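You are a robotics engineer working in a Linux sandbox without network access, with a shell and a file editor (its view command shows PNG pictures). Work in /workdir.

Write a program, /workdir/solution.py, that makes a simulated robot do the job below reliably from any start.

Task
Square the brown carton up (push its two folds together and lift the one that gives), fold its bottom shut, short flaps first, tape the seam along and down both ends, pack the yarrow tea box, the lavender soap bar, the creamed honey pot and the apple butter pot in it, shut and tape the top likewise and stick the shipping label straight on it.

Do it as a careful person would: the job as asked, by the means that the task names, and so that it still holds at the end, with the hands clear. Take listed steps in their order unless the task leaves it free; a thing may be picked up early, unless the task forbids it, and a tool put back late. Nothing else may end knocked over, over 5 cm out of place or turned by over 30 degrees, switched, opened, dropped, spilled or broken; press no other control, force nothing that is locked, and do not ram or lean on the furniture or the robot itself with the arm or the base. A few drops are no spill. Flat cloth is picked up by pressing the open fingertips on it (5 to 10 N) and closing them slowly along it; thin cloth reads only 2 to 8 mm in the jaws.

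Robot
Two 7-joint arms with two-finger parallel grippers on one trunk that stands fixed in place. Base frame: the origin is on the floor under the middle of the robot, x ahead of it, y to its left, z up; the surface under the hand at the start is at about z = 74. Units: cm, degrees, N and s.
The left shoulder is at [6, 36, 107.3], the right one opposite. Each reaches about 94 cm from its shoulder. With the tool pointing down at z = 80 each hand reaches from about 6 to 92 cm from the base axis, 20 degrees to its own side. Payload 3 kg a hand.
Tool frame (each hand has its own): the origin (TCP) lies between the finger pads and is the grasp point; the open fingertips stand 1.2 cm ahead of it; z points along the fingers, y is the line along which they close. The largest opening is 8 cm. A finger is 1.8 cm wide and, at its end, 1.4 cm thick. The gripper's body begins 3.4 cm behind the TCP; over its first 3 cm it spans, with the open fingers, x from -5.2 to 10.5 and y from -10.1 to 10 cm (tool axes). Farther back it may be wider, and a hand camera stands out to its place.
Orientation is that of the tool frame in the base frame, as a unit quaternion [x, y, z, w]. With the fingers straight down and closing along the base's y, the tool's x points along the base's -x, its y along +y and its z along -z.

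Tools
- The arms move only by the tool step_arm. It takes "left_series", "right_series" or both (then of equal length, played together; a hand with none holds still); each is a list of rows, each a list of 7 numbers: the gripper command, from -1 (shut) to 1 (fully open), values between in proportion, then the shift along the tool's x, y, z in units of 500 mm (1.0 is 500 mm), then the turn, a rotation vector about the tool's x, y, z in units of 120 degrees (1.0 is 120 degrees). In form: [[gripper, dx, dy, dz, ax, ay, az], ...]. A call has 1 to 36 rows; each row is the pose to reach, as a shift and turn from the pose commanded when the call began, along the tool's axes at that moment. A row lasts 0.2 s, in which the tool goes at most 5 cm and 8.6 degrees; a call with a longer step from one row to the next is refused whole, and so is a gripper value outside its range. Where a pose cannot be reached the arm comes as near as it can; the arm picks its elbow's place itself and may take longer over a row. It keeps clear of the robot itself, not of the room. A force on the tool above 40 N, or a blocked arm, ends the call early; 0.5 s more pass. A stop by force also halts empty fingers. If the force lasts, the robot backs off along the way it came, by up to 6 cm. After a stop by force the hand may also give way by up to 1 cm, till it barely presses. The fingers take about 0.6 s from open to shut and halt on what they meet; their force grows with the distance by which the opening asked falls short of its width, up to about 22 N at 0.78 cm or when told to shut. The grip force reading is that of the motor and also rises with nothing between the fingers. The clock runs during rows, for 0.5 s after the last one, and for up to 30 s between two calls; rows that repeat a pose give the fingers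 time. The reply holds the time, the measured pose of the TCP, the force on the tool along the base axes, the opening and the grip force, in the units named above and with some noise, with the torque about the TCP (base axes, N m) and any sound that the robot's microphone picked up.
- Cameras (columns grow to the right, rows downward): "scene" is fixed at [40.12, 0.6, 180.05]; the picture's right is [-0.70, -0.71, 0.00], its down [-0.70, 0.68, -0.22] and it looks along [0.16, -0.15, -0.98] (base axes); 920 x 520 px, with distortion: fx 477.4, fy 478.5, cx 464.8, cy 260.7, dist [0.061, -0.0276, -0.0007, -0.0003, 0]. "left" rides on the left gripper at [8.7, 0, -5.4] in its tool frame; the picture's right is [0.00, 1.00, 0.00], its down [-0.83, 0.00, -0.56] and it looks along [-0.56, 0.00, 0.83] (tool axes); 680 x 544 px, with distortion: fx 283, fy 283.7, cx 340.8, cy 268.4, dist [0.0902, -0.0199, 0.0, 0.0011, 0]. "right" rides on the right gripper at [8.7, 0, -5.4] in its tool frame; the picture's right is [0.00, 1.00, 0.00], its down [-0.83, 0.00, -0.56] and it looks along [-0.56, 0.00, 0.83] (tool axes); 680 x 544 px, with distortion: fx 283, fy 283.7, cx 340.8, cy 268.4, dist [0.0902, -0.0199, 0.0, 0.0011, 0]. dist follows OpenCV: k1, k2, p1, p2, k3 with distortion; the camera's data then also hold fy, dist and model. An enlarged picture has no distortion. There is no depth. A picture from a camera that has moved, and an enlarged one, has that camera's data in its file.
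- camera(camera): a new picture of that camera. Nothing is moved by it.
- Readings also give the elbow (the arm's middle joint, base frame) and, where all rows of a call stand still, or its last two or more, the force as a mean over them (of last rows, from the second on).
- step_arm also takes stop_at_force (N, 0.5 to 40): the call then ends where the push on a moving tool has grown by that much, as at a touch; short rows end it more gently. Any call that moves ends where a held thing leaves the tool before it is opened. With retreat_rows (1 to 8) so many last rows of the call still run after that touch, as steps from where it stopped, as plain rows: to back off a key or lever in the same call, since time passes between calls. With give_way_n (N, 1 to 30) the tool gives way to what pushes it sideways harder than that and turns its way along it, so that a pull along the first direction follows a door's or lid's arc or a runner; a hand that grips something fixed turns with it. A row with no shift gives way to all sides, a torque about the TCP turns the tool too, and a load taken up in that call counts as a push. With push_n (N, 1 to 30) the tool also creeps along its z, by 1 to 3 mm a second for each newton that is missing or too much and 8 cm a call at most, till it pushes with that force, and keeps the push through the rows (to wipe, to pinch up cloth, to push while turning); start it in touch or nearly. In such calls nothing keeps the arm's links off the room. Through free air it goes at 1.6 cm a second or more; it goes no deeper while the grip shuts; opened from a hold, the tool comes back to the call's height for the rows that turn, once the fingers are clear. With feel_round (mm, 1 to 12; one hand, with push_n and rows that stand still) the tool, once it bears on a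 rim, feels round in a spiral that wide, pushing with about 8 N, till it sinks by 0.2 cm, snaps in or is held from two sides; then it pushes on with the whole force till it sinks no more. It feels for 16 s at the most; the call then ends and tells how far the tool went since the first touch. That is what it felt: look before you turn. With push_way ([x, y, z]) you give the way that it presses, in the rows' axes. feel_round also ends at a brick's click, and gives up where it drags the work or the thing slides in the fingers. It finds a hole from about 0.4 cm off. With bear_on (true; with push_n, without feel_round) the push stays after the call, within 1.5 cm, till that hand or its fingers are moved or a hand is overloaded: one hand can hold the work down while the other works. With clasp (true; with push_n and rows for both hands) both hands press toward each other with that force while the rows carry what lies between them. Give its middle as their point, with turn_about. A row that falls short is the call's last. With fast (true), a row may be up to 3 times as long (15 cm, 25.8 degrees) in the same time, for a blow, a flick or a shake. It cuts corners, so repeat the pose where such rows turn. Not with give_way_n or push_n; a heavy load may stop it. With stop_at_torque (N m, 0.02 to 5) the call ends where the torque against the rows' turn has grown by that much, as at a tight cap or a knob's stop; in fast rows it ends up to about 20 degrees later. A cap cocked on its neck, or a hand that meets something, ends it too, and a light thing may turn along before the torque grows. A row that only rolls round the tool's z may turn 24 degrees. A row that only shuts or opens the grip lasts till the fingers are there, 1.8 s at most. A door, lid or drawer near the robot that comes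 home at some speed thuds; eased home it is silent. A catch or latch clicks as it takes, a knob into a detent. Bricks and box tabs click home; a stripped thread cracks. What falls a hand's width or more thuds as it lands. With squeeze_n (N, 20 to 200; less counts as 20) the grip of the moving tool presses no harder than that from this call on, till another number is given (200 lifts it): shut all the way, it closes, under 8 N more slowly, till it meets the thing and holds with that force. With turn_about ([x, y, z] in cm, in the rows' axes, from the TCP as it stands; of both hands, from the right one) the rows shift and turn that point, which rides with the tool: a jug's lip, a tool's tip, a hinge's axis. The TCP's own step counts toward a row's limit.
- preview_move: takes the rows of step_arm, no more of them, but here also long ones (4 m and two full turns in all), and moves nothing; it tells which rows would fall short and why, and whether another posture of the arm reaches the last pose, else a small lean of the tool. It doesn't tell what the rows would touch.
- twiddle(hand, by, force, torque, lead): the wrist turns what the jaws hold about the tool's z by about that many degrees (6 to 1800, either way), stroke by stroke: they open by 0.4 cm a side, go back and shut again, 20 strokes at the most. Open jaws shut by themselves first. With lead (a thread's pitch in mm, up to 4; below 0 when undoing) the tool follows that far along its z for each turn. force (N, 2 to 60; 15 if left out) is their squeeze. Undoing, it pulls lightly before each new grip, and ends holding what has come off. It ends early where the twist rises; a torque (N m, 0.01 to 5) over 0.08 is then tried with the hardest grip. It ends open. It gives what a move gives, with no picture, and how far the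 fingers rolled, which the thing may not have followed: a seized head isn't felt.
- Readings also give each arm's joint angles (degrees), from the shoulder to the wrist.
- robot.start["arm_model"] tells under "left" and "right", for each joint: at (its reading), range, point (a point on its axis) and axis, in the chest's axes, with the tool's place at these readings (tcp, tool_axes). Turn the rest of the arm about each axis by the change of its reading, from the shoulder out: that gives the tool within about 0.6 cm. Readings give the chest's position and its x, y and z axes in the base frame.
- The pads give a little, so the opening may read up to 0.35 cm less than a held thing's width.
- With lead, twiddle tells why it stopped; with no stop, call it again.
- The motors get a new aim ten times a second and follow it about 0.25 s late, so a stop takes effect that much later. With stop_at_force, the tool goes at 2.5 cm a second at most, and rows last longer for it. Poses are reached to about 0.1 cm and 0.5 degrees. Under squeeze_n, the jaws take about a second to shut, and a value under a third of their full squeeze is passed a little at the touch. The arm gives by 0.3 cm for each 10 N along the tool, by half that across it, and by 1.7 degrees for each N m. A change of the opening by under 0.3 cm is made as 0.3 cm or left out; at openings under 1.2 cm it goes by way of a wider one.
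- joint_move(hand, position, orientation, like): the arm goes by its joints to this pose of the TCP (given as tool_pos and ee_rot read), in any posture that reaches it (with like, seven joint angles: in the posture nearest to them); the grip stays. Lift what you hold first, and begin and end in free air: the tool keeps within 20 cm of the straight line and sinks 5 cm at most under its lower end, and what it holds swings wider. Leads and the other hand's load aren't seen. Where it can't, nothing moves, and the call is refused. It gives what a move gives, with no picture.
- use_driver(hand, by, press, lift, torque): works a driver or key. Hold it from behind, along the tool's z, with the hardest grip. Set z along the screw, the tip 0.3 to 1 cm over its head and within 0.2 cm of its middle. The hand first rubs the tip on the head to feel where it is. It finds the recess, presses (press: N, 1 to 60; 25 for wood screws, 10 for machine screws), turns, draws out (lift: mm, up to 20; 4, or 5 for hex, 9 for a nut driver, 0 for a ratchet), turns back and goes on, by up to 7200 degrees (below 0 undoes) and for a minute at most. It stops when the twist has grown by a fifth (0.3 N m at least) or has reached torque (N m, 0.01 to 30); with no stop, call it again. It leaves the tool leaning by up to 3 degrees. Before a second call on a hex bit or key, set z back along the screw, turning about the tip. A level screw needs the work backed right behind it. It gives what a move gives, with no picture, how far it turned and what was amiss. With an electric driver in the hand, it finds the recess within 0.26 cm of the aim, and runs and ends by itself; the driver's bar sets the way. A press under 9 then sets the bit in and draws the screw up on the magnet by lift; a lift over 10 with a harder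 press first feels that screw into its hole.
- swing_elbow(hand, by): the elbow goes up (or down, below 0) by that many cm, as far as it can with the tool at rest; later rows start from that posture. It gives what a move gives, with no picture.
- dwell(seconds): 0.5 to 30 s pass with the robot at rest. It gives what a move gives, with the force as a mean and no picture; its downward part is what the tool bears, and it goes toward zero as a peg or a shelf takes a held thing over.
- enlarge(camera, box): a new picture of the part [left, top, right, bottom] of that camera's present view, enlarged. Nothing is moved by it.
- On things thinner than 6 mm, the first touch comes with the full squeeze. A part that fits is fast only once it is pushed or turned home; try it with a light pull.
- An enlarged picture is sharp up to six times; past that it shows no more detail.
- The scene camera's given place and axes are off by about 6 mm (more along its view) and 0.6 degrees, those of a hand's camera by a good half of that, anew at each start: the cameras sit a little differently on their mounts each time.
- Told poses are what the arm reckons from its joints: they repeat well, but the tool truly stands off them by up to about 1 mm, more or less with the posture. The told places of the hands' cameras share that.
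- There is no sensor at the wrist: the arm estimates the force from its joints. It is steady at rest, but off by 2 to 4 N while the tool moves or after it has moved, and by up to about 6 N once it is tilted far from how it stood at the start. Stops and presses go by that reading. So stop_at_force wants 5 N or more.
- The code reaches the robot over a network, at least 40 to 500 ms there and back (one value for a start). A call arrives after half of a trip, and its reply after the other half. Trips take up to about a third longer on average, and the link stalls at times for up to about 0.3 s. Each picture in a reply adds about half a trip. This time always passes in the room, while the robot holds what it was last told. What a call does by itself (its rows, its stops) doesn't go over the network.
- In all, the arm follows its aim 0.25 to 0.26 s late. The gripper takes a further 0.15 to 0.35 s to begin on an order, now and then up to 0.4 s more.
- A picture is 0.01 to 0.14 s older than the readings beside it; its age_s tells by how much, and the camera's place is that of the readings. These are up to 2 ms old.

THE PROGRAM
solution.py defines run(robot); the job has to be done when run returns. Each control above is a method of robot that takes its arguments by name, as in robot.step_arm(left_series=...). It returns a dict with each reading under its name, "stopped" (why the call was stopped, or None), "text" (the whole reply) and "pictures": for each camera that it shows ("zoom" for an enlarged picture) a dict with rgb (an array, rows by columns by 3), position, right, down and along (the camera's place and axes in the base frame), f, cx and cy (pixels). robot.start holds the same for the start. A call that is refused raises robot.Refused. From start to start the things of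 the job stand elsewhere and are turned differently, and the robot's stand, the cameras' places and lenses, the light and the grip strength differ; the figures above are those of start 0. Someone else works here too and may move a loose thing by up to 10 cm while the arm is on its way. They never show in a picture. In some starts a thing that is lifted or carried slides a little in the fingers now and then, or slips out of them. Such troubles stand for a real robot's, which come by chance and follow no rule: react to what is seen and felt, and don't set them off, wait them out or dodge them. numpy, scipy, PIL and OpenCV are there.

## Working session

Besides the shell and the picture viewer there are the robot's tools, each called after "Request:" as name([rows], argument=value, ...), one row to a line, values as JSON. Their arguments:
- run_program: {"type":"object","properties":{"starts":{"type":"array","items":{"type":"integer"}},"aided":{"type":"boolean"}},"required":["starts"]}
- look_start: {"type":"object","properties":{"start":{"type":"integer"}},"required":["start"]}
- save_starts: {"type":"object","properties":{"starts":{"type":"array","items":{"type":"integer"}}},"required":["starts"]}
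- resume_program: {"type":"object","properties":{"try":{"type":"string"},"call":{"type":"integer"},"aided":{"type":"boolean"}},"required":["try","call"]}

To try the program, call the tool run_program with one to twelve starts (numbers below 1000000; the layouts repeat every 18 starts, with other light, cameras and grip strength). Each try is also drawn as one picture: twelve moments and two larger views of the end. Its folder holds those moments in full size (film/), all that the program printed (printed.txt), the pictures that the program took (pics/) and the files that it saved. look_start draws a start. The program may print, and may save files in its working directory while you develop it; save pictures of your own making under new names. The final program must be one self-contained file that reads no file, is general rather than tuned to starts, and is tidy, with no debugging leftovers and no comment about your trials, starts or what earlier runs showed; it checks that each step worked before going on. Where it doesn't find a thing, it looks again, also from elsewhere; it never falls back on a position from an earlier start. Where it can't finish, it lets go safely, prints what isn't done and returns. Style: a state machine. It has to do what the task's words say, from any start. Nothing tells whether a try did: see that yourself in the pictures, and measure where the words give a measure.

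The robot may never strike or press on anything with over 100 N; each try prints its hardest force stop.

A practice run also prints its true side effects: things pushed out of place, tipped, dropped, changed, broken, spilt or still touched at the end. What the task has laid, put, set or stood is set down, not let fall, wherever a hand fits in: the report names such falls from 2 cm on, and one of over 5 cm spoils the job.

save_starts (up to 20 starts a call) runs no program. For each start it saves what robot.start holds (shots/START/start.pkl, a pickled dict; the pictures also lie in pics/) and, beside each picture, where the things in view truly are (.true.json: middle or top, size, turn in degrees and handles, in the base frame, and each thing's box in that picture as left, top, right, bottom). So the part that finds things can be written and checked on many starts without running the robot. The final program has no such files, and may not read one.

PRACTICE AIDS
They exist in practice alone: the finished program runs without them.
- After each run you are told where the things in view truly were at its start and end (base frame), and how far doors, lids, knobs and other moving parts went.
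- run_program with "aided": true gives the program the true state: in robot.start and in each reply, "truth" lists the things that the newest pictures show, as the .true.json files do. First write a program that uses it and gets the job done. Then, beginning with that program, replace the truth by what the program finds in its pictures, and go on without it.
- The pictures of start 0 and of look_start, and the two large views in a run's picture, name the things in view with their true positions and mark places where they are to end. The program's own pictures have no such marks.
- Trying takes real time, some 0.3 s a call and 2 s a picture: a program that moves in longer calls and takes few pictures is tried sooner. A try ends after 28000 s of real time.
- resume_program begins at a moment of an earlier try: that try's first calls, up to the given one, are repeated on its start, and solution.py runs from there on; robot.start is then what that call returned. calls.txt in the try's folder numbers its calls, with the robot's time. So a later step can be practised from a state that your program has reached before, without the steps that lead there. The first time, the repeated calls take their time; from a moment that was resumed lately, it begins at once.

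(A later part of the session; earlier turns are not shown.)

Request:
run_program(starts=[1045,1055,1081,1082,1083,1085,1086,1091,1092,1093,1094,1095])

```text
start 1045: the program ran to its end; ended at 1018 s after 375 calls; force stops 0; side effects: none; picture: runs/081_start1045/film.png
truly, at the start (base frame, cm): brown carton middle [51.5, -18.8, 74.2], turned -82.0 degrees; yarrow tea box middle [70.3, -6.6, 75.8], turned 137.0 degrees; brown carton inside top [47.1, -19.4, 82.8], turned -82.0 degrees; lavender soap bar middle [57.5, 16.4, 75.3], turned -48.0 degrees; creamed honey pot middle [46.9, 6.4, 76.0], turned -151.0 degrees; apple butter pot middle [44.4, 19.4, 76.0], turned -18.0 degrees; shipping label middle [74.9, 18.7, 81.5], turned -59.0 degrees; brown carton left wall middle [51.0, -15.3, 74.9], turned to 2.0 degrees (shut 90.0, open 0.0); brown carton front top flap middle [60.8, -17.4, 74.2], turned to 0.0 degrees (shut 90.0, open 0.0); brown carton left top flap middle [59.9, -14.0, 74.9], turned to 0.0 degrees (shut 90.0, open 0.0); brown carton back wall middle [54.0, -35.6, 75.2], turned to 178.0 degrees (shut 90.0, open 0.0); brown carton back top flap middle [63.3, -34.2, 75.2], turned to 0.0 degrees (shut 90.0, open 0.0); brown carton left bottom flap middle [42.1, -16.6, 74.9], turned to 0.0 degrees (shut 90.0, open 0.0); brown carton front bottom flap middle [42.2, -20.2, 74.2], turned to 0.0 degrees (shut 90.0, open 0.0); brown carton back bottom flap middle [44.7, -37.0, 75.2], turned to 0.0 degrees (shut 90.0, open 0.0); label feeder middle [77.1, 20.0, 77.7], turned -59.0 degrees
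truly, at the end (base frame, cm): brown carton middle [52.2, -16.2, 79.2], turned 22.0 degrees; shipping label middle [54.7, -19.9, 84.5], turned -68.0 degrees; brown carton back top flap middle [57.5, -28.1, 84.3], turned to 90.1 degrees (shut 90.0, open 0.0); red tape gun middle [60.3, -59.5, 76.9], turned 11.0 degrees; brown carton left top flap middle [48.3, -27.0, 83.8], turned to 91.8 degrees (shut 90.0, open 0.0); brown carton back wall middle [59.1, -32.1, 79.2], turned to 91.6 degrees (shut 90.0, open 0.0); brown carton left wall middle [44.3, -28.7, 79.2], turned to 88.4 degrees (shut 90.0, open 0.0); label feeder middle [77.1, 20.0, 77.7], turned -59.0 degrees; brown carton front top flap middle [53.8, -20.2, 84.3], turned to 90.3 degrees (shut 90.0, open 0.0); brown carton right top flap middle [63.0, -21.3, 83.9], turned to 90.4 degrees (shut 90.0, open 0.0)
truly, parts that move: brown carton left wall turns from 90 (shut) to 0 (open) degrees: 2 at the start, 2 to 135 on the way, 88.4 at the end; brown carton front top flap turns from 90 (shut) to 0 (open) degrees: 0 at the start, -117.8 to 90.3 on the way, 90.3 at the end; brown carton left top flap turns from 90 (shut) to 0 (open) degrees: 0 at the start, 0 to 151.8 on the way, 91.8 at the end; brown carton back wall turns from 90 (shut) to 0 (open) degrees: 178 at the start, 45 to 178 on the way, 91.6 at the end; brown carton back top flap turns from 90 (shut) to 0 (open) degrees: 0 at the start, -126 to 90.3 on the way, 90.1 at the end; brown carton left bottom flap turns from 90 (shut) to 0 (open) degrees: 0 at the start, 0 to 149.1 on the way, 89.7 at the end; brown carton front bottom flap turns from 90 (shut) to 0 (open) degrees: 0 at the start, -119.7 to 90.3 on the way, 90 at the end; brown carton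 back bottom flap turns from 90 (shut) to 0 (open) degrees: 0 at the start, -120.5 to 90.3 on the way, 90 at the end

start 1055: the program ran to its end; ended at 952 s after 335 calls; force stops 0; side effects: none; picture: runs/081_start1055/film.png
truly, at the start (base frame, cm): brown carton middle [58.7, -9.7, 74.2], turned -85.0 degrees; yarrow tea box middle [61.8, 33.3, 75.8], turned 178.0 degrees; brown carton inside top [54.3, -10.1, 82.8], turned -85.0 degrees; lavender soap bar middle [71.1, 12.4, 75.3], turned 124.0 degrees; creamed honey pot middle [52.0, 14.6, 76.0], turned 72.0 degrees; apple butter pot middle [50.4, 30.9, 76.0], turned 98.0 degrees; shipping label middle [85.3, 16.8, 81.5], turned -74.0 degrees; brown carton back wall middle [60.1, -26.7, 75.2], turned to 178.0 degrees (shut 90.0, open 0.0); brown carton back top flap middle [69.4, -25.9, 75.2], turned to 0.0 degrees (shut 90.0, open 0.0); brown carton back bottom flap middle [50.7, -27.4, 75.2], turned to 0.0 degrees (shut 90.0, open 0.0); brown carton front top flap middle [68.1, -9.0, 74.2], turned to 0.0 degrees (shut 90.0, open 0.0); brown carton left wall middle [58.4, -6.2, 74.9], turned to 2.0 degrees (shut 90.0, open 0.0); brown carton left top flap middle [67.4, -5.5, 74.9], turned to 0.0 degrees (shut 90.0, open 0.0); brown carton front bottom flap middle [49.4, -10.5, 74.2], turned to 0.0 degrees (shut 90.0, open 0.0); brown carton left bottom flap middle [49.5, -7.0, 74.9], turned to 0.0 degrees (shut 90.0, open 0.0); carton leaflet middle [92.3, -14.6, 87.3], turned -84.0 degrees
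truly, at the end (base frame, cm): brown carton middle [61.3, -5.2, 79.2], turned 20.0 degrees; yarrow tea box middle [63.3, -10.3, 76.1], turned -69.0 degrees; lavender soap bar middle [63.4, -10.0, 79.2], turned -70.0 degrees; creamed honey pot middle [66.2, -18.0, 76.4], turned 122.0 degrees; apple butter pot middle [66.1, -17.9, 80.5], turned -1.0 degrees; shipping label middle [85.3, 16.8, 81.5], turned -74.0 degrees; red tape gun middle [65.1, -54.5, 76.9], turned 11.0 degrees; brown carton front top flap middle [62.4, -8.1, 87.3], turned to 45.8 degrees (shut 90.0, open 0.0); brown carton back top flap middle [66.8, -18.9, 87.8], turned to 35.8 degrees (shut 90.0, open 0.0)
truly, parts that move: brown carton back wall turns from 90 (shut) to 0 (open) degrees: 178 at the start, 45 to 178 on the way, 91.5 at the end; brown carton back top flap turns from 90 (shut) to 0 (open) degrees: 0 at the start, -137.4 to 90.3 on the way, 35.8 at the end; brown carton back bottom flap turns from 90 (shut) to 0 (open) degrees: 0 at the start, -120.7 to 90.3 on the way, 90 at the end; brown carton front top flap turns from 90 (shut) to 0 (open) degrees: 0 at the start, -110.7 to 90.3 on the way, 45.8 at the end; brown carton left wall turns from 90 (shut) to 0 (open) degrees: 2 at the start, 2 to 135 on the way, 88.5 at the end; brown carton left top flap turns from 90 (shut) to 0 (open) degrees: 0 at the start, 0 to 149.3 on the way, 90.3 at the end; brown carton front bottom flap turns from 90 (shut) to 0 (open) degrees: 0 at the start, -120.9 to 90.3 on the way, 90 at the end; brown carton left bottom flap turns from 90 (shut) to 0 (open) degrees: 0 at the start, 0 to 148.3 on the way, 89.7 at the end
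tape: the right arm does not reach
Not done: shutting and taping its top
Not done: sticking the label on straight

start 1081: the program ran to its end; ended at 895 s after 373 calls; force stops 0; side effects: none; picture: runs/081_start1081/film.png
truly, at the start (base frame, cm): brown carton middle [51.5, -18.8, 74.2], turned -82.0 degrees; yarrow tea box middle [70.3, -6.6, 75.8], turned 137.0 degrees; brown carton inside top [47.1, -19.4, 82.8], turned -82.0 degrees; lavender soap bar middle [57.5, 16.4, 75.3], turned -48.0 degrees; creamed honey pot middle [46.9, 6.4, 76.0], turned -151.0 degrees; apple butter pot middle [44.4, 19.4, 76.0], turned -18.0 degrees; shipping label middle [74.9, 18.7, 81.5], turned -59.0 degrees; brown carton back wall middle [54.0, -35.6, 75.2], turned to 178.0 degrees (shut 90.0, open 0.0); brown carton back top flap middle [63.3, -34.2, 75.2], turned to 0.0 degrees (shut 90.0, open 0.0); brown carton back bottom flap middle [44.7, -37.0, 75.2], turned to 0.0 degrees (shut 90.0, open 0.0); brown carton front top flap middle [60.8, -17.4, 74.2], turned to 0.0 degrees (shut 90.0, open 0.0); brown carton left wall middle [51.0, -15.3, 74.9], turned to 2.0 degrees (shut 90.0, open 0.0); brown carton front bottom flap middle [42.2, -20.2, 74.2], turned to 0.0 degrees (shut 90.0, open 0.0); brown carton left top flap middle [59.9, -14.0, 74.9], turned to 0.0 degrees (shut 90.0, open 0.0); red tape gun middle [60.4, -59.6, 76.9], turned 10.0 degrees; brown carton left bottom flap middle [42.1, -16.6, 74.9], turned to 0.0 degrees (shut 90.0, open 0.0)
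truly, at the end (base frame, cm): brown carton middle [52.4, -15.8, 79.2], turned 21.0 degrees; shipping label middle [55.1, -19.5, 84.5], turned -68.0 degrees; brown carton back top flap middle [57.5, -27.9, 84.3], turned to 90.2 degrees (shut 90.0, open 0.0); red tape gun middle [60.3, -59.7, 76.9], turned 10.0 degrees; brown carton left top flap middle [48.3, -26.6, 83.7], turned to 92.2 degrees (shut 90.0, open 0.0); brown carton back wall middle [59.0, -31.9, 79.2], turned to 91.4 degrees (shut 90.0, open 0.0); label feeder middle [77.1, 20.0, 77.7], turned -59.0 degrees; brown carton left wall middle [44.4, -28.3, 79.2], turned to 88.6 degrees (shut 90.0, open 0.0); brown carton front top flap middle [54.0, -19.9, 84.3], turned to 90.3 degrees (shut 90.0, open 0.0); brown carton right top flap middle [63.1, -21.1, 83.9], turned to 90.6 degrees (shut 90.0, open 0.0)
truly, parts that move: brown carton back wall turns from 90 (shut) to 0 (open) degrees: 178 at the start, 45 to 178 on the way, 91.4 at the end; brown carton back top flap turns from 90 (shut) to 0 (open) degrees: 0 at the start, -126.4 to 90.3 on the way, 90.2 at the end; brown carton back bottom flap turns from 90 (shut) to 0 (open) degrees: 0 at the start, -122.8 to 90.3 on the way, 90 at the end; brown carton front top flap turns from 90 (shut) to 0 (open) degrees: 0 at the start, -117.3 to 90.4 on the way, 90.3 at the end; brown carton left wall turns from 90 (shut) to 0 (open) degrees: 2 at the start, 2 to 135 on the way, 88.6 at the end; brown carton front bottom flap turns from 90 (shut) to 0 (open) degrees: 0 at the start, -120.2 to 90.3 on the way, 90 at the end; brown carton left top flap turns from 90 (shut) to 0 (open) degrees: 0 at the start, 0 to 152.7 on the way, 92.2 at the end; brown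 carton left bottom flap turns from 90 (shut) to 0 (open) degrees: 0 at the start, 0 to 147.7 on the way, 89.7 at the end

start 1082: the program ran to its end; ended at 976 s after 414 calls; force stops 0; side effects: none; picture: runs/081_start1082/film.png
truly, at the start (base frame, cm): brown carton middle [55.7, -20.6, 74.2], turned -87.0 degrees; yarrow tea box middle [55.1, 5.5, 75.8], turned 154.0 degrees; brown carton inside top [51.3, -20.8, 82.8], turned -87.0 degrees; lavender soap bar middle [75.3, -8.4, 75.3], turned -45.0 degrees; creamed honey pot middle [45.3, 19.0, 76.0], turned 99.0 degrees; apple butter pot middle [54.7, 24.6, 76.0], turned 169.0 degrees; shipping label middle [74.2, 11.6, 81.5], turned -92.0 degrees; brown carton back wall middle [56.7, -37.5, 75.2], turned to 178.0 degrees (shut 90.0, open 0.0); brown carton back top flap middle [66.0, -37.0, 75.2], turned to 0.0 degrees (shut 90.0, open 0.0); brown carton back bottom flap middle [47.3, -38.1, 75.2], turned to 0.0 degrees (shut 90.0, open 0.0); label feeder middle [76.8, 11.5, 77.7], turned -92.0 degrees; brown carton front top flap middle [65.1, -20.1, 74.2], turned to 0.0 degrees (shut 90.0, open 0.0); brown carton left wall middle [55.5, -17.1, 74.9], turned to 2.0 degrees (shut 90.0, open 0.0); brown carton left top flap middle [64.5, -16.6, 74.9], turned to 0.0 degrees (shut 90.0, open 0.0); brown carton front bottom flap middle [46.3, -21.1, 74.2], turned to 0.0 degrees (shut 90.0, open 0.0); brown carton left bottom flap middle [46.5, -17.6, 74.9], turned to 0.0 degrees (shut 90.0, open 0.0)
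truly, at the end (base frame, cm): brown carton middle [52.5, -15.7, 79.2], turned 22.0 degrees; shipping label middle [54.6, -19.5, 84.5], turned -68.0 degrees; brown carton back top flap middle [57.6, -27.8, 84.3], turned to 90.0 degrees (shut 90.0, open 0.0); brown carton left top flap middle [48.5, -26.6, 83.7], turned to 92.9 degrees (shut 90.0, open 0.0); brown carton back wall middle [59.2, -31.8, 79.2], turned to 91.0 degrees (shut 90.0, open 0.0); red tape gun middle [60.4, -69.6, 76.9], turned 10.0 degrees; brown carton left wall middle [44.5, -28.3, 79.2], turned to 89.0 degrees (shut 90.0, open 0.0); label feeder middle [76.8, 11.5, 77.7], turned -92.0 degrees; brown carton front top flap middle [54.1, -19.8, 84.3], turned to 90.3 degrees (shut 90.0, open 0.0); brown carton right top flap middle [63.2, -20.9, 83.8], turned to 91.0 degrees (shut 90.0, open 0.0)
truly, parts that move: brown carton back wall turns from 90 (shut) to 0 (open) degrees: 178 at the start, 45 to 178 on the way, 91 at the end; brown carton back top flap turns from 90 (shut) to 0 (open) degrees: 0 at the start, -127.4 to 90.3 on the way, 90 at the end; brown carton back bottom flap turns from 90 (shut) to 0 (open) degrees: 0 at the start, -120.3 to 90.3 on the way, 90 at the end; brown carton front top flap turns from 90 (shut) to 0 (open) degrees: 0 at the start, -116.8 to 90.4 on the way, 90.3 at the end; brown carton left wall turns from 90 (shut) to 0 (open) degrees: 2 at the start, 2 to 135 on the way, 89 at the end; brown carton left top flap turns from 90 (shut) to 0 (open) degrees: 0 at the start, -2.5 to 153.7 on the way, 92.9 at the end; brown carton front bottom flap turns from 90 (shut) to 0 (open) degrees: 0 at the start, -114.6 to 90.3 on the way, 90 at the end; brown carton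 left bottom flap turns from 90 (shut) to 0 (open) degrees: 0 at the start, 0 to 147.4 on the way, 89.7 at the end
tape: a thing has slipped out of the fingers

start 1083: the program ran to its end; ended at 929 s after 369 calls; force stops 0; side effects: none; picture: runs/081_start1083/film.png
truly, at the start (base frame, cm): brown carton middle [56.2, -19.3, 74.2], turned -70.0 degrees; yarrow tea box middle [56.1, -0.1, 75.8], turned 16.0 degrees; brown carton inside top [52.0, -20.9, 82.8], turned -70.0 degrees; lavender soap bar middle [63.9, 24.2, 75.3], turned 140.0 degrees; creamed honey pot middle [46.1, 2.4, 76.0], turned 88.0 degrees; apple butter pot middle [48.6, 22.9, 76.0], turned -52.0 degrees; shipping label middle [70.0, 5.0, 81.5], turned -64.0 degrees; label feeder middle [72.3, 6.1, 77.7], turned -64.0 degrees; brown carton left bottom flap middle [46.5, -19.2, 74.9], turned to 0.0 degrees (shut 90.0, open 0.0); brown carton front bottom flap middle [47.4, -22.6, 74.2], turned to 0.0 degrees (shut 90.0, open 0.0); brown carton left wall middle [54.9, -16.0, 74.9], turned to 2.0 degrees (shut 90.0, open 0.0); brown carton back bottom flap middle [53.3, -38.5, 75.2], turned to 0.0 degrees (shut 90.0, open 0.0); brown carton back wall middle [62.1, -35.3, 75.2], turned to 178.0 degrees (shut 90.0, open 0.0); brown carton left top flap middle [63.4, -12.9, 74.9], turned to 0.0 degrees (shut 90.0, open 0.0); jar of damsons middle [97.0, 12.0, 82.2], turned -95.0 degrees; brown carton front top flap middle [65.0, -16.1, 74.2], turned to 0.0 degrees (shut 90.0, open 0.0)
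truly, at the end (base frame, cm): brown carton middle [48.5, -19.7, 79.2], turned 22.0 degrees; shipping label middle [51.1, -23.6, 84.5], turned -69.0 degrees; brown carton back top flap middle [53.7, -31.7, 84.3], turned to 90.2 degrees (shut 90.0, open 0.0); brown carton left top flap middle [44.5, -30.6, 83.7], turned to 92.3 degrees (shut 90.0, open 0.0); brown carton back wall middle [55.2, -35.7, 79.2], turned to 91.2 degrees (shut 90.0, open 0.0); red tape gun middle [60.4, -64.7, 76.9], turned 10.0 degrees; brown carton right top flap middle [59.2, -24.9, 83.9], turned to 90.6 degrees (shut 90.0, open 0.0); brown carton front top flap middle [50.1, -23.7, 84.3], turned to 90.3 degrees (shut 90.0, open 0.0); brown carton left wall middle [40.6, -32.2, 79.2], turned to 88.8 degrees (shut 90.0, open 0.0); label feeder middle [72.3, 6.1, 77.7], turned -64.0 degrees
truly, parts that move: brown carton left bottom flap turns from 90 (shut) to 0 (open) degrees: 0 at the start, 0 to 148.2 on the way, 89.7 at the end; brown carton front bottom flap turns from 90 (shut) to 0 (open) degrees: 0 at the start, -120.4 to 90.3 on the way, 90 at the end; brown carton left wall turns from 90 (shut) to 0 (open) degrees: 2 at the start, 2 to 135 on the way, 88.8 at the end; brown carton back bottom flap turns from 90 (shut) to 0 (open) degrees: 0 at the start, -122.7 to 90.3 on the way, 90 at the end; brown carton back wall turns from 90 (shut) to 0 (open) degrees: 178 at the start, 45 to 178 on the way, 91.2 at the end; brown carton left top flap turns from 90 (shut) to 0 (open) degrees: 0 at the start, 0 to 152.7 on the way, 92.3 at the end; brown carton front top flap turns from 90 (shut) to 0 (open) degrees: 0 at the start, -115.8 to 90.4 on the way, 90.3 at the end; brown carton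 back top flap turns from 90 (shut) to 0 (open) degrees: 0 at the start, -128.7 to 90.3 on the way, 90.2 at the end

start 1085: the program ran to its end; ended at 867 s after 352 calls; force stops 0; side effects: none; picture: runs/081_start1085/film.png
truly, at the start (base frame, cm): brown carton middle [71.5, -13.3, 74.2], turned -92.0 degrees; yarrow tea box middle [65.4, 6.7, 75.8], turned -138.0 degrees; brown carton inside top [67.0, -13.1, 82.8], turned -92.0 degrees; lavender soap bar middle [77.8, 8.4, 75.3], turned 158.0 degrees; creamed honey pot middle [59.5, 16.3, 76.0], turned 4.0 degrees; apple butter pot middle [67.4, 19.2, 76.0], turned -19.0 degrees; shipping label middle [89.0, 8.6, 81.5], turned -98.0 degrees; brown carton front bottom flap middle [62.1, -12.9, 74.2], turned to 0.0 degrees (shut 90.0, open 0.0); brown carton left bottom flap middle [62.7, -9.4, 74.9], turned to 0.0 degrees (shut 90.0, open 0.0); brown carton back bottom flap middle [61.4, -29.9, 75.2], turned to 0.0 degrees (shut 90.0, open 0.0); brown carton left wall middle [71.6, -9.8, 74.9], turned to 2.0 degrees (shut 90.0, open 0.0); brown carton back wall middle [70.8, -30.3, 75.2], turned to 178.0 degrees (shut 90.0, open 0.0); brown carton left top flap middle [80.6, -10.2, 74.9], turned to 0.0 degrees (shut 90.0, open 0.0); brown carton front top flap middle [80.9, -13.7, 74.2], turned to 0.0 degrees (shut 90.0, open 0.0); brown carton back top flap middle [80.2, -30.7, 75.2], turned to 0.0 degrees (shut 90.0, open 0.0)
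truly, at the end (base frame, cm): brown carton middle [58.7, -0.6, 79.2], turned 21.0 degrees; shipping label middle [61.0, -4.3, 84.5], turned -70.0 degrees; brown carton front top flap middle [60.2, -4.6, 84.3], turned to 90.3 degrees (shut 90.0, open 0.0); brown carton right top flap middle [69.3, -6.0, 83.9], turned to 90.0 degrees (shut 90.0, open 0.0); brown carton left top flap middle [54.5, -11.3, 83.9], turned to 90.3 degrees (shut 90.0, open 0.0); brown carton back top flap middle [63.6, -12.7, 84.3], turned to 90.0 degrees (shut 90.0, open 0.0); red tape gun middle [75.3, -64.6, 76.9], turned 10.0 degrees
truly, parts that move: brown carton front bottom flap turns from 90 (shut) to 0 (open) degrees: 0 at the start, -117.3 to 90.3 on the way, 90 at the end; brown carton left bottom flap turns from 90 (shut) to 0 (open) degrees: 0 at the start, 0 to 147.2 on the way, 89.7 at the end; brown carton back bottom flap turns from 90 (shut) to 0 (open) degrees: 0 at the start, -119.6 to 90.3 on the way, 90 at the end; brown carton left wall turns from 90 (shut) to 0 (open) degrees: 2 at the start, 2 to 135 on the way, 88.9 at the end; brown carton back wall turns from 90 (shut) to 0 (open) degrees: 178 at the start, 45 to 178 on the way, 91.1 at the end; brown carton left top flap turns from 90 (shut) to 0 (open) degrees: 0 at the start, -0.1 to 149.6 on the way, 90.3 at the end; brown carton front top flap turns from 90 (shut) to 0 (open) degrees: 0 at the start, -122.7 to 90.3 on the way, 90.3 at the end; brown carton back top flap turns from 90 (shut) to 0 (open) degrees: 0 at the start, -114.4 to 90.3 on the way, 90 at the end

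start 1086: the program ran to its end; ended at 962 s after 364 calls; force stops 0; side effects: none; picture: runs/081_start1086/film.png
truly, at the start (base frame, cm): brown carton middle [58.3, -18.2, 74.2], turned -88.0 degrees; yarrow tea box middle [65.7, 0.2, 75.8], turned -20.0 degrees; brown carton inside top [53.9, -18.4, 82.8], turned -88.0 degrees; lavender soap bar middle [66.4, 20.6, 75.3], turned -129.0 degrees; creamed honey pot middle [61.4, 10.1, 76.0], turned 30.0 degrees; apple butter pot middle [51.2, 17.3, 76.0], turned -129.0 degrees; shipping label middle [81.3, 7.9, 81.5], turned -96.0 degrees; brown carton back bottom flap middle [49.6, -35.5, 75.2], turned to 0.0 degrees (shut 90.0, open 0.0); brown carton front bottom flap middle [49.0, -18.6, 74.2], turned to 0.0 degrees (shut 90.0, open 0.0); brown carton left bottom flap middle [49.2, -15.0, 74.9], turned to 0.0 degrees (shut 90.0, open 0.0); brown carton back wall middle [59.0, -35.1, 75.2], turned to 178.0 degrees (shut 90.0, open 0.0); brown carton left wall middle [58.2, -14.7, 74.9], turned to 2.0 degrees (shut 90.0, open 0.0); brown carton back top flap middle [68.4, -34.8, 75.2], turned to 0.0 degrees (shut 90.0, open 0.0); brown carton front top flap middle [67.7, -17.8, 74.2], turned to 0.0 degrees (shut 90.0, open 0.0); brown carton left top flap middle [67.2, -14.3, 74.9], turned to 0.0 degrees (shut 90.0, open 0.0); label feeder middle [83.8, 7.7, 77.7], turned -96.0 degrees
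truly, at the end (base frame, cm): brown carton middle [58.2, -12.0, 79.2], turned 22.0 degrees; shipping label middle [61.3, -15.4, 84.5], turned -67.0 degrees; brown carton back top flap middle [63.2, -24.1, 84.3], turned to 90.1 degrees (shut 90.0, open 0.0); brown carton left top flap middle [54.2, -22.9, 83.9], turned to 90.0 degrees (shut 90.0, open 0.0); brown carton back wall middle [64.8, -28.1, 79.2], turned to 90.4 degrees (shut 90.0, open 0.0); brown carton left wall middle [50.2, -24.6, 79.2], turned to 89.6 degrees (shut 90.0, open 0.0); red tape gun middle [70.4, -69.5, 76.9], turned 11.0 degrees
truly, parts that move: brown carton back bottom flap turns from 90 (shut) to 0 (open) degrees: 0 at the start, -118.5 to 90.3 on the way, 90 at the end; brown carton front bottom flap turns from 90 (shut) to 0 (open) degrees: 0 at the start, -117.3 to 90.3 on the way, 90 at the end; brown carton left bottom flap turns from 90 (shut) to 0 (open) degrees: 0 at the start, 0 to 147.9 on the way, 89.7 at the end; brown carton back wall turns from 90 (shut) to 0 (open) degrees: 178 at the start, 45 to 178 on the way, 90.4 at the end; brown carton left wall turns from 90 (shut) to 0 (open) degrees: 2 at the start, 2 to 135 on the way, 89.6 at the end; brown carton back top flap turns from 90 (shut) to 0 (open) degrees: 0 at the start, -118.3 to 90.3 on the way, 90.1 at the end; brown carton front top flap turns from 90 (shut) to 0 (open) degrees: 0 at the start, -119.8 to 90.3 on the way, 90.2 at the end; brown carton left top flap turns from 90 (shut) to 0 (open) degrees: 0 at the start, 0 to 147.4 on the way, 90 at the end

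start 1091: the program ran to its end; ended at 1004 s after 375 calls; force stops 0; side effects: none; picture: runs/081_start1091/film.png
truly, at the start (base frame, cm): brown carton middle [58.7, -9.7, 74.2], turned -85.0 degrees; yarrow tea box middle [61.8, 33.3, 75.8], turned 178.0 degrees; brown carton inside top [54.3, -10.1, 82.8], turned -85.0 degrees; lavender soap bar middle [71.1, 12.4, 75.3], turned 124.0 degrees; creamed honey pot middle [52.0, 14.6, 76.0], turned 72.0 degrees; apple butter pot middle [50.4, 30.9, 76.0], turned 98.0 degrees; shipping label middle [85.3, 16.8, 81.5], turned -74.0 degrees; brown carton left wall middle [58.4, -6.2, 74.9], turned to 2.0 degrees (shut 90.0, open 0.0); brown carton left bottom flap middle [49.5, -7.0, 74.9], turned to 0.0 degrees (shut 90.0, open 0.0); brown carton front bottom flap middle [49.4, -10.5, 74.2], turned to 0.0 degrees (shut 90.0, open 0.0); brown carton back wall middle [60.1, -26.7, 75.2], turned to 178.0 degrees (shut 90.0, open 0.0); brown carton left top flap middle [67.4, -5.5, 74.9], turned to 0.0 degrees (shut 90.0, open 0.0); brown carton front top flap middle [68.1, -9.0, 74.2], turned to 0.0 degrees (shut 90.0, open 0.0); brown carton back bottom flap middle [50.7, -27.4, 75.2], turned to 0.0 degrees (shut 90.0, open 0.0); brown carton back top flap middle [69.4, -25.9, 75.2], turned to 0.0 degrees (shut 90.0, open 0.0); carton leaflet middle [92.3, -14.6, 87.3], turned -84.0 degrees
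truly, at the end (base frame, cm): brown carton middle [60.2, -5.7, 79.2], turned 20.0 degrees; yarrow tea box middle [62.4, -10.9, 76.1], turned -70.0 degrees; lavender soap bar middle [62.3, -10.8, 79.2], turned -71.0 degrees; creamed honey pot middle [65.1, -18.4, 76.4], turned 122.0 degrees; apple butter pot middle [65.0, -18.5, 80.5], turned -1.0 degrees; shipping label middle [85.3, 16.8, 81.5], turned -74.0 degrees; red tape gun middle [65.2, -54.6, 76.9], turned 11.0 degrees; brown carton front top flap middle [61.2, -8.6, 87.3], turned to 45.2 degrees (shut 90.0, open 0.0); brown carton back top flap middle [65.8, -19.5, 87.8], turned to 35.2 degrees (shut 90.0, open 0.0)
truly, parts that move: brown carton left wall turns from 90 (shut) to 0 (open) degrees: 2 at the start, 2 to 135 on the way, 87.8 at the end; brown carton left bottom flap turns from 90 (shut) to 0 (open) degrees: 0 at the start, 0 to 148.9 on the way, 89.7 at the end; brown carton front bottom flap turns from 90 (shut) to 0 (open) degrees: 0 at the start, -119.6 to 90.3 on the way, 90 at the end; brown carton back wall turns from 90 (shut) to 0 (open) degrees: 178 at the start, 45 to 178 on the way, 92.2 at the end; brown carton left top flap turns from 90 (shut) to 0 (open) degrees: 0 at the start, 0 to 152 on the way, 91.6 at the end; brown carton front top flap turns from 90 (shut) to 0 (open) degrees: 0 at the start, -112.5 to 90.3 on the way, 45.2 at the end; brown carton back bottom flap turns from 90 (shut) to 0 (open) degrees: 0 at the start, -121.8 to 90.3 on the way, 90 at the end; brown carton back top flap turns from 90 (shut) to 0 (open) degrees: 0 at the start, -138.8 to 90.3 on the way, 35.2 at the end
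tape: the leaflet is in the way
pack: a thing has slipped out of the fingers
pack: a thing has slipped out of the fingers
Not done: shutting and taping its top
Not done: sticking the label on straight

start 1092: the program ran to its end; ended at 934 s after 379 calls; force stops 0; side effects: none; picture: runs/081_start1092/film.png
truly, at the start (base frame, cm): brown carton middle [56.0, -21.5, 74.2], turned -90.0 degrees; yarrow tea box middle [61.5, -0.4, 75.8], turned 110.0 degrees; brown carton inside top [51.5, -21.5, 82.8], turned -90.0 degrees; lavender soap bar middle [62.2, 11.8, 75.3], turned 166.0 degrees; creamed honey pot middle [52.1, 19.8, 76.0], turned 59.0 degrees; apple butter pot middle [44.7, 0.2, 76.0], turned -135.0 degrees; shipping label middle [73.0, 8.0, 81.5], turned -90.0 degrees; brown carton back wall middle [56.0, -38.5, 75.2], turned to 178.0 degrees (shut 90.0, open 0.0); brown carton back bottom flap middle [46.6, -38.5, 75.2], turned to 0.0 degrees (shut 90.0, open 0.0); brown carton back top flap middle [65.4, -38.5, 75.2], turned to 0.0 degrees (shut 90.0, open 0.0); label feeder middle [75.6, 8.0, 77.7], turned -90.0 degrees; brown carton front bottom flap middle [46.6, -21.5, 74.2], turned to 0.0 degrees (shut 90.0, open 0.0); brown carton left wall middle [56.0, -18.0, 74.9], turned to 2.0 degrees (shut 90.0, open 0.0); brown carton left bottom flap middle [47.0, -18.0, 74.9], turned to 0.0 degrees (shut 90.0, open 0.0); brown carton front top flap middle [65.4, -21.5, 74.2], turned to 0.0 degrees (shut 90.0, open 0.0); brown carton left top flap middle [65.0, -18.0, 74.9], turned to 0.0 degrees (shut 90.0, open 0.0)
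truly, at the end (base frame, cm): brown carton middle [52.3, -16.1, 79.2], turned 21.0 degrees; shipping label middle [55.0, -19.8, 84.5], turned -69.0 degrees; brown carton back top flap middle [57.3, -28.2, 84.3], turned to 90.2 degrees (shut 90.0, open 0.0); brown carton left top flap middle [48.2, -26.9, 83.8], turned to 91.7 degrees (shut 90.0, open 0.0); brown carton back wall middle [58.8, -32.2, 79.2], turned to 91.0 degrees (shut 90.0, open 0.0); red tape gun middle [60.4, -69.5, 76.9], turned 10.0 degrees; brown carton left wall middle [44.2, -28.5, 79.2], turned to 89.0 degrees (shut 90.0, open 0.0); brown carton front top flap middle [53.9, -20.1, 84.3], turned to 90.3 degrees (shut 90.0, open 0.0); brown carton right top flap middle [62.9, -21.4, 83.9], turned to 90.5 degrees (shut 90.0, open 0.0); label feeder middle [75.6, 8.0, 77.7], turned -90.0 degrees
truly, parts that move: brown carton back wall turns from 90 (shut) to 0 (open) degrees: 178 at the start, 45 to 178 on the way, 91 at the end; brown carton back bottom flap turns from 90 (shut) to 0 (open) degrees: 0 at the start, -121.4 to 90.3 on the way, 90 at the end; brown carton back top flap turns from 90 (shut) to 0 (open) degrees: 0 at the start, -128.7 to 90.3 on the way, 90.2 at the end; brown carton front bottom flap turns from 90 (shut) to 0 (open) degrees: 0 at the start, -118.6 to 90.4 on the way, 90 at the end; brown carton left wall turns from 90 (shut) to 0 (open) degrees: 2 at the start, 2 to 135 on the way, 89 at the end; brown carton left bottom flap turns from 90 (shut) to 0 (open) degrees: 0 at the start, 0 to 147.8 on the way, 89.7 at the end; brown carton front top flap turns from 90 (shut) to 0 (open) degrees: 0 at the start, -115.8 to 90.4 on the way, 90.3 at the end; brown carton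 left top flap turns from 90 (shut) to 0 (open) degrees: 0 at the start, 0 to 152 on the way, 91.7 at the end

start 1093: the program ran to its end; ended at 981 s after 407 calls; force stops 0; side effects: none; picture: runs/081_start1093/film.png
truly, at the start (base frame, cm): brown carton middle [59.0, -11.0, 74.2], turned -104.0 degrees; yarrow tea box middle [61.0, 12.0, 75.8], turned 104.0 degrees; brown carton inside top [54.6, -10.0, 82.8], turned -104.0 degrees; lavender soap bar middle [61.5, 25.7, 75.3], turned 85.0 degrees; creamed honey pot middle [46.9, 29.4, 76.0], turned 174.0 degrees; apple butter pot middle [47.5, 10.1, 76.0], turned 73.0 degrees; shipping label middle [73.0, 18.0, 81.5], turned -90.0 degrees; brown carton back wall middle [55.0, -27.5, 75.2], turned to 178.0 degrees (shut 90.0, open 0.0); brown carton back top flap middle [64.1, -29.7, 75.2], turned to 0.0 degrees (shut 90.0, open 0.0); brown carton back bottom flap middle [45.9, -25.4, 75.2], turned to 0.0 degrees (shut 90.0, open 0.0); brown carton front top flap middle [68.1, -13.2, 74.2], turned to 0.0 degrees (shut 90.0, open 0.0); brown carton left wall middle [59.8, -7.6, 74.9], turned to 2.0 degrees (shut 90.0, open 0.0); brown carton left top flap middle [68.5, -9.7, 74.9], turned to 0.0 degrees (shut 90.0, open 0.0); brown carton front bottom flap middle [49.8, -8.8, 74.2], turned to 0.0 degrees (shut 90.0, open 0.0); brown carton left bottom flap middle [51.0, -5.5, 74.9], turned to 0.0 degrees (shut 90.0, open 0.0); label feeder middle [75.6, 18.0, 77.7], turned -90.0 degrees
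truly, at the end (base frame, cm): brown carton middle [52.2, -15.6, 79.2], turned 21.0 degrees; shipping label middle [55.2, -19.3, 84.5], turned -70.0 degrees; brown carton back top flap middle [57.1, -27.6, 84.3], turned to 90.1 degrees (shut 90.0, open 0.0); red tape gun middle [60.4, -59.5, 76.9], turned 11.0 degrees; brown carton left top flap middle [48.0, -26.3, 83.8], turned to 91.0 degrees (shut 90.0, open 0.0); brown carton back wall middle [58.6, -31.7, 79.2], turned to 91.3 degrees (shut 90.0, open 0.0); label feeder middle [75.6, 18.0, 77.7], turned -90.0 degrees; brown carton left wall middle [44.0, -27.9, 79.2], turned to 88.7 degrees (shut 90.0, open 0.0); brown carton front top flap middle [53.7, -19.6, 84.3], turned to 90.3 degrees (shut 90.0, open 0.0); brown carton right top flap middle [62.8, -20.9, 83.9], turned to 90.1 degrees (shut 90.0, open 0.0)
truly, parts that move: brown carton back wall turns from 90 (shut) to 0 (open) degrees: 178 at the start, 45 to 178 on the way, 91.3 at the end; brown carton back top flap turns from 90 (shut) to 0 (open) degrees: 0 at the start, -126.5 to 90.3 on the way, 90.1 at the end; brown carton back bottom flap turns from 90 (shut) to 0 (open) degrees: 0 at the start, -121.6 to 90.3 on the way, 90 at the end; brown carton front top flap turns from 90 (shut) to 0 (open) degrees: 0 at the start, -116.4 to 90.3 on the way, 90.3 at the end; brown carton left wall turns from 90 (shut) to 0 (open) degrees: 2 at the start, 2 to 135 on the way, 88.7 at the end; brown carton left top flap turns from 90 (shut) to 0 (open) degrees: 0 at the start, 0 to 150.6 on the way, 91 at the end; brown carton front bottom flap turns from 90 (shut) to 0 (open) degrees: 0 at the start, -120.8 to 90.3 on the way, 90 at the end; brown carton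 left bottom flap turns from 90 (shut) to 0 (open) degrees: 0 at the start, 0 to 150.5 on the way, 89.7 at the end
tape: a thing has slipped out of the fingers

start 1094: the program ran to its end; ended at 1136 s after 458 calls; force stops 0; side effects: none; picture: runs/081_start1094/film.png
truly, at the start (base frame, cm): brown carton middle [66.5, -24.7, 74.2], turned -113.0 degrees; yarrow tea box middle [66.2, -2.2, 75.8], turned 39.0 degrees; brown carton inside top [62.4, -22.9, 82.8], turned -113.0 degrees; lavender soap bar middle [78.9, -4.3, 75.3], turned 75.0 degrees; creamed honey pot middle [56.4, 10.9, 76.0], turned -156.0 degrees; apple butter pot middle [53.2, 0.8, 76.0], turned 40.0 degrees; shipping label middle [75.8, 11.6, 81.5], turned -83.0 degrees; brown carton back bottom flap middle [51.3, -36.7, 75.2], turned to 0.0 degrees (shut 90.0, open 0.0); brown carton back wall middle [59.9, -40.3, 75.2], turned to 178.0 degrees (shut 90.0, open 0.0); brown carton front bottom flap middle [57.8, -21.1, 74.2], turned to 0.0 degrees (shut 90.0, open 0.0); brown carton left bottom flap middle [59.5, -18.0, 74.9], turned to 0.0 degrees (shut 90.0, open 0.0); brown carton left wall middle [67.8, -21.4, 74.9], turned to 2.0 degrees (shut 90.0, open 0.0); brown carton back top flap middle [68.6, -44.0, 75.2], turned to 0.0 degrees (shut 90.0, open 0.0); brown carton front top flap middle [75.1, -28.3, 74.2], turned to 0.0 degrees (shut 90.0, open 0.0); brown carton left top flap middle [76.1, -24.9, 74.9], turned to 0.0 degrees (shut 90.0, open 0.0); label feeder middle [78.4, 11.9, 77.7], turned -83.0 degrees
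truly, at the end (base frame, cm): brown carton middle [53.1, -16.0, 79.2], turned 21.0 degrees; shipping label middle [55.6, -19.8, 84.5], turned -69.0 degrees; brown carton back top flap middle [58.0, -28.1, 84.3], turned to 90.1 degrees (shut 90.0, open 0.0); brown carton left top flap middle [48.9, -26.9, 83.8], turned to 91.4 degrees (shut 90.0, open 0.0); brown carton back wall middle [59.5, -32.1, 79.2], turned to 90.7 degrees (shut 90.0, open 0.0); red tape gun middle [65.1, -69.5, 76.9], turned 10.0 degrees; brown carton left wall middle [44.9, -28.5, 79.2], turned to 89.3 degrees (shut 90.0, open 0.0); brown carton front top flap middle [54.6, -20.0, 84.3], turned to 90.3 degrees (shut 90.0, open 0.0); brown carton right top flap middle [63.7, -21.3, 83.9], turned to 90.4 degrees (shut 90.0, open 0.0); label feeder middle [78.4, 11.9, 77.7], turned -83.0 degrees
truly, parts that move: brown carton back bottom flap turns from 90 (shut) to 0 (open) degrees: 0 at the start, -123.1 to 90.3 on the way, 90 at the end; brown carton back wall turns from 90 (shut) to 0 (open) degrees: 178 at the start, 45 to 178 on the way, 90.7 at the end; brown carton front bottom flap turns from 90 (shut) to 0 (open) degrees: 0 at the start, -118.8 to 90.3 on the way, 90 at the end; brown carton left bottom flap turns from 90 (shut) to 0 (open) degrees: 0 at the start, 0 to 147.2 on the way, 89.7 at the end; brown carton left wall turns from 90 (shut) to 0 (open) degrees: 2 at the start, 2 to 135 on the way, 89.3 at the end; brown carton back top flap turns from 90 (shut) to 0 (open) degrees: 0 at the start, -125.1 to 90.3 on the way, 90.1 at the end; brown carton front top flap turns from 90 (shut) to 0 (open) degrees: 0 at the start, -116.9 to 90.3 on the way, 90.3 at the end; brown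 carton left top flap turns from 90 (shut) to 0 (open) degrees: 0 at the start, -1.4 to 151.3 on the way, 91.4 at the end
pack: the fingers missed their hold
pack: the apple butter pot is in the way
make_room: the carton is in the way

start 1095: the program ran to its end; ended at 615 s after 263 calls; force stops 1, the hardest at 40 N; side effects: none; picture: runs/081_start1095/film.png
truly, at the start (base frame, cm): brown carton middle [64.6, -17.5, 74.2], turned -88.0 degrees; yarrow tea box middle [78.6, -0.3, 75.8], turned 59.0 degrees; brown carton inside top [60.2, -17.7, 82.8], turned -88.0 degrees; lavender soap bar middle [89.5, -5.1, 75.3], turned 96.0 degrees; creamed honey pot middle [68.7, 6.1, 76.0], turned 107.0 degrees; apple butter pot middle [63.6, 22.1, 76.0], turned -81.0 degrees; shipping label middle [84.3, 13.4, 81.5], turned -76.0 degrees; brown carton back bottom flap middle [55.8, -34.8, 75.2], turned to 0.0 degrees (shut 90.0, open 0.0); brown carton front bottom flap middle [55.2, -17.8, 74.2], turned to 0.0 degrees (shut 90.0, open 0.0); brown carton right bottom flap middle [56.3, -38.3, 74.5], turned to -0.0 degrees (shut 90.0, open 0.0); brown carton left bottom flap middle [55.5, -14.3, 74.9], turned to 0.0 degrees (shut 90.0, open 0.0); brown carton back wall middle [65.2, -34.5, 75.2], turned to 178.0 degrees (shut 90.0, open 0.0); brown carton left wall middle [64.5, -14.0, 74.9], turned to 2.0 degrees (shut 90.0, open 0.0); brown carton back top flap middle [74.6, -34.2, 75.2], turned to 0.0 degrees (shut 90.0, open 0.0); brown carton front top flap middle [74.0, -17.2, 74.2], turned to 0.0 degrees (shut 90.0, open 0.0); brown carton left top flap middle [73.5, -13.7, 74.9], turned to 0.0 degrees (shut 90.0, open 0.0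)
truly, at the end (base frame, cm): brown carton middle [62.4, -10.7, 87.6], turned -120.0 degrees; yarrow tea box middle [56.8, 24.2, 75.8], turned 104.0 degrees; brown carton inside top [69.9, -15.1, 92.1], turned -120.0 degrees; lavender soap bar middle [78.8, 23.9, 75.3], turned 95.0 degrees; creamed honey pot middle [56.8, 14.0, 76.0], turned 107.0 degrees; apple butter pot middle [64.8, 18.0, 76.0], turned -80.0 degrees; shipping label middle [84.3, 13.4, 81.5], turned -76.0 degrees; brown carton right bottom flap middle [63.2, -26.4, 96.6], turned to -0.5 degrees (shut 90.0, open 0.0); brown carton front bottom flap middle [60.6, -9.7, 96.5], turned to -29.2 degrees (shut 90.0, open 0.0); brown carton right wall middle [63.2, -26.4, 87.6], turned to 83.3 degrees (shut 90.0, open 0.0); brown carton left bottom flap middle [75.0, -6.0, 96.5], turned to 11.1 degrees (shut 90.0, open 0.0); brown carton back bottom flap middle [77.9, -22.0, 96.6], turned to -24.1 degrees (shut 90.0, open 0.0); brown carton left wall middle [75.5, -5.4, 87.6], turned to 83.3 degrees (shut 90.0, open 0.0); brown carton right top flap middle [63.2, -26.4, 78.6], turned to 0.3 degrees (shut 90.0, open 0.0)
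truly, parts that move: brown carton back bottom flap turns from 90 (shut) to 0 (open) degrees: 0 at the start, -46 to 0 on the way, -24.1 at the end; brown carton front bottom flap turns from 90 (shut) to 0 (open) degrees: 0 at the start, -50.4 to 0.1 on the way, -29.2 at the end; brown carton right bottom flap turns from 90 (shut) to 0 (open) degrees: -0 at the start, -0.6 to -0 on the way, -0.5 at the end; brown carton left bottom flap turns from 90 (shut) to 0 (open) degrees: 0 at the start, 0 to 15.8 on the way, 11.1 at the end; brown carton back wall turns from 90 (shut) to 0 (open) degrees: 178 at the start, 45 to 178 on the way, 96.7 at the end; brown carton left wall turns from 90 (shut) to 0 (open) degrees: 2 at the start, 2 to 135 on the way, 83.3 at the end; brown carton back top flap turns from 90 (shut) to 0 (open) degrees: 0 at the start, -20.1 to 1.6 on the way, -8.9 at the end; brown carton front top flap turns from 90 (shut) to 0 (open) degrees: 0 at the start, -1.1 to 3.6 on the way, 2.4 at the end
make_room: the creamed honey pot is in the way
make_room: the creamed honey pot is in the way
make_room: the carton is in the way
make_room: the apple butter pot is in the way
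make_room: the yarrow tea box is in the way
spread: the arm stopped: stopped in row 13 (right hand): the force on the tool passed its limit at 40 N (the readings are from after the stop); the commanded pose is now the measured one
Not done: shutting and taping its bottom
Not done: packing the yarrow tea box
Not done: packing the lavender soap bar
Not done: packing the creamed honey pot
Not done: packing the apple butter pot
Not done: shutting and taping its top
Not done: sticking the label on straight
```

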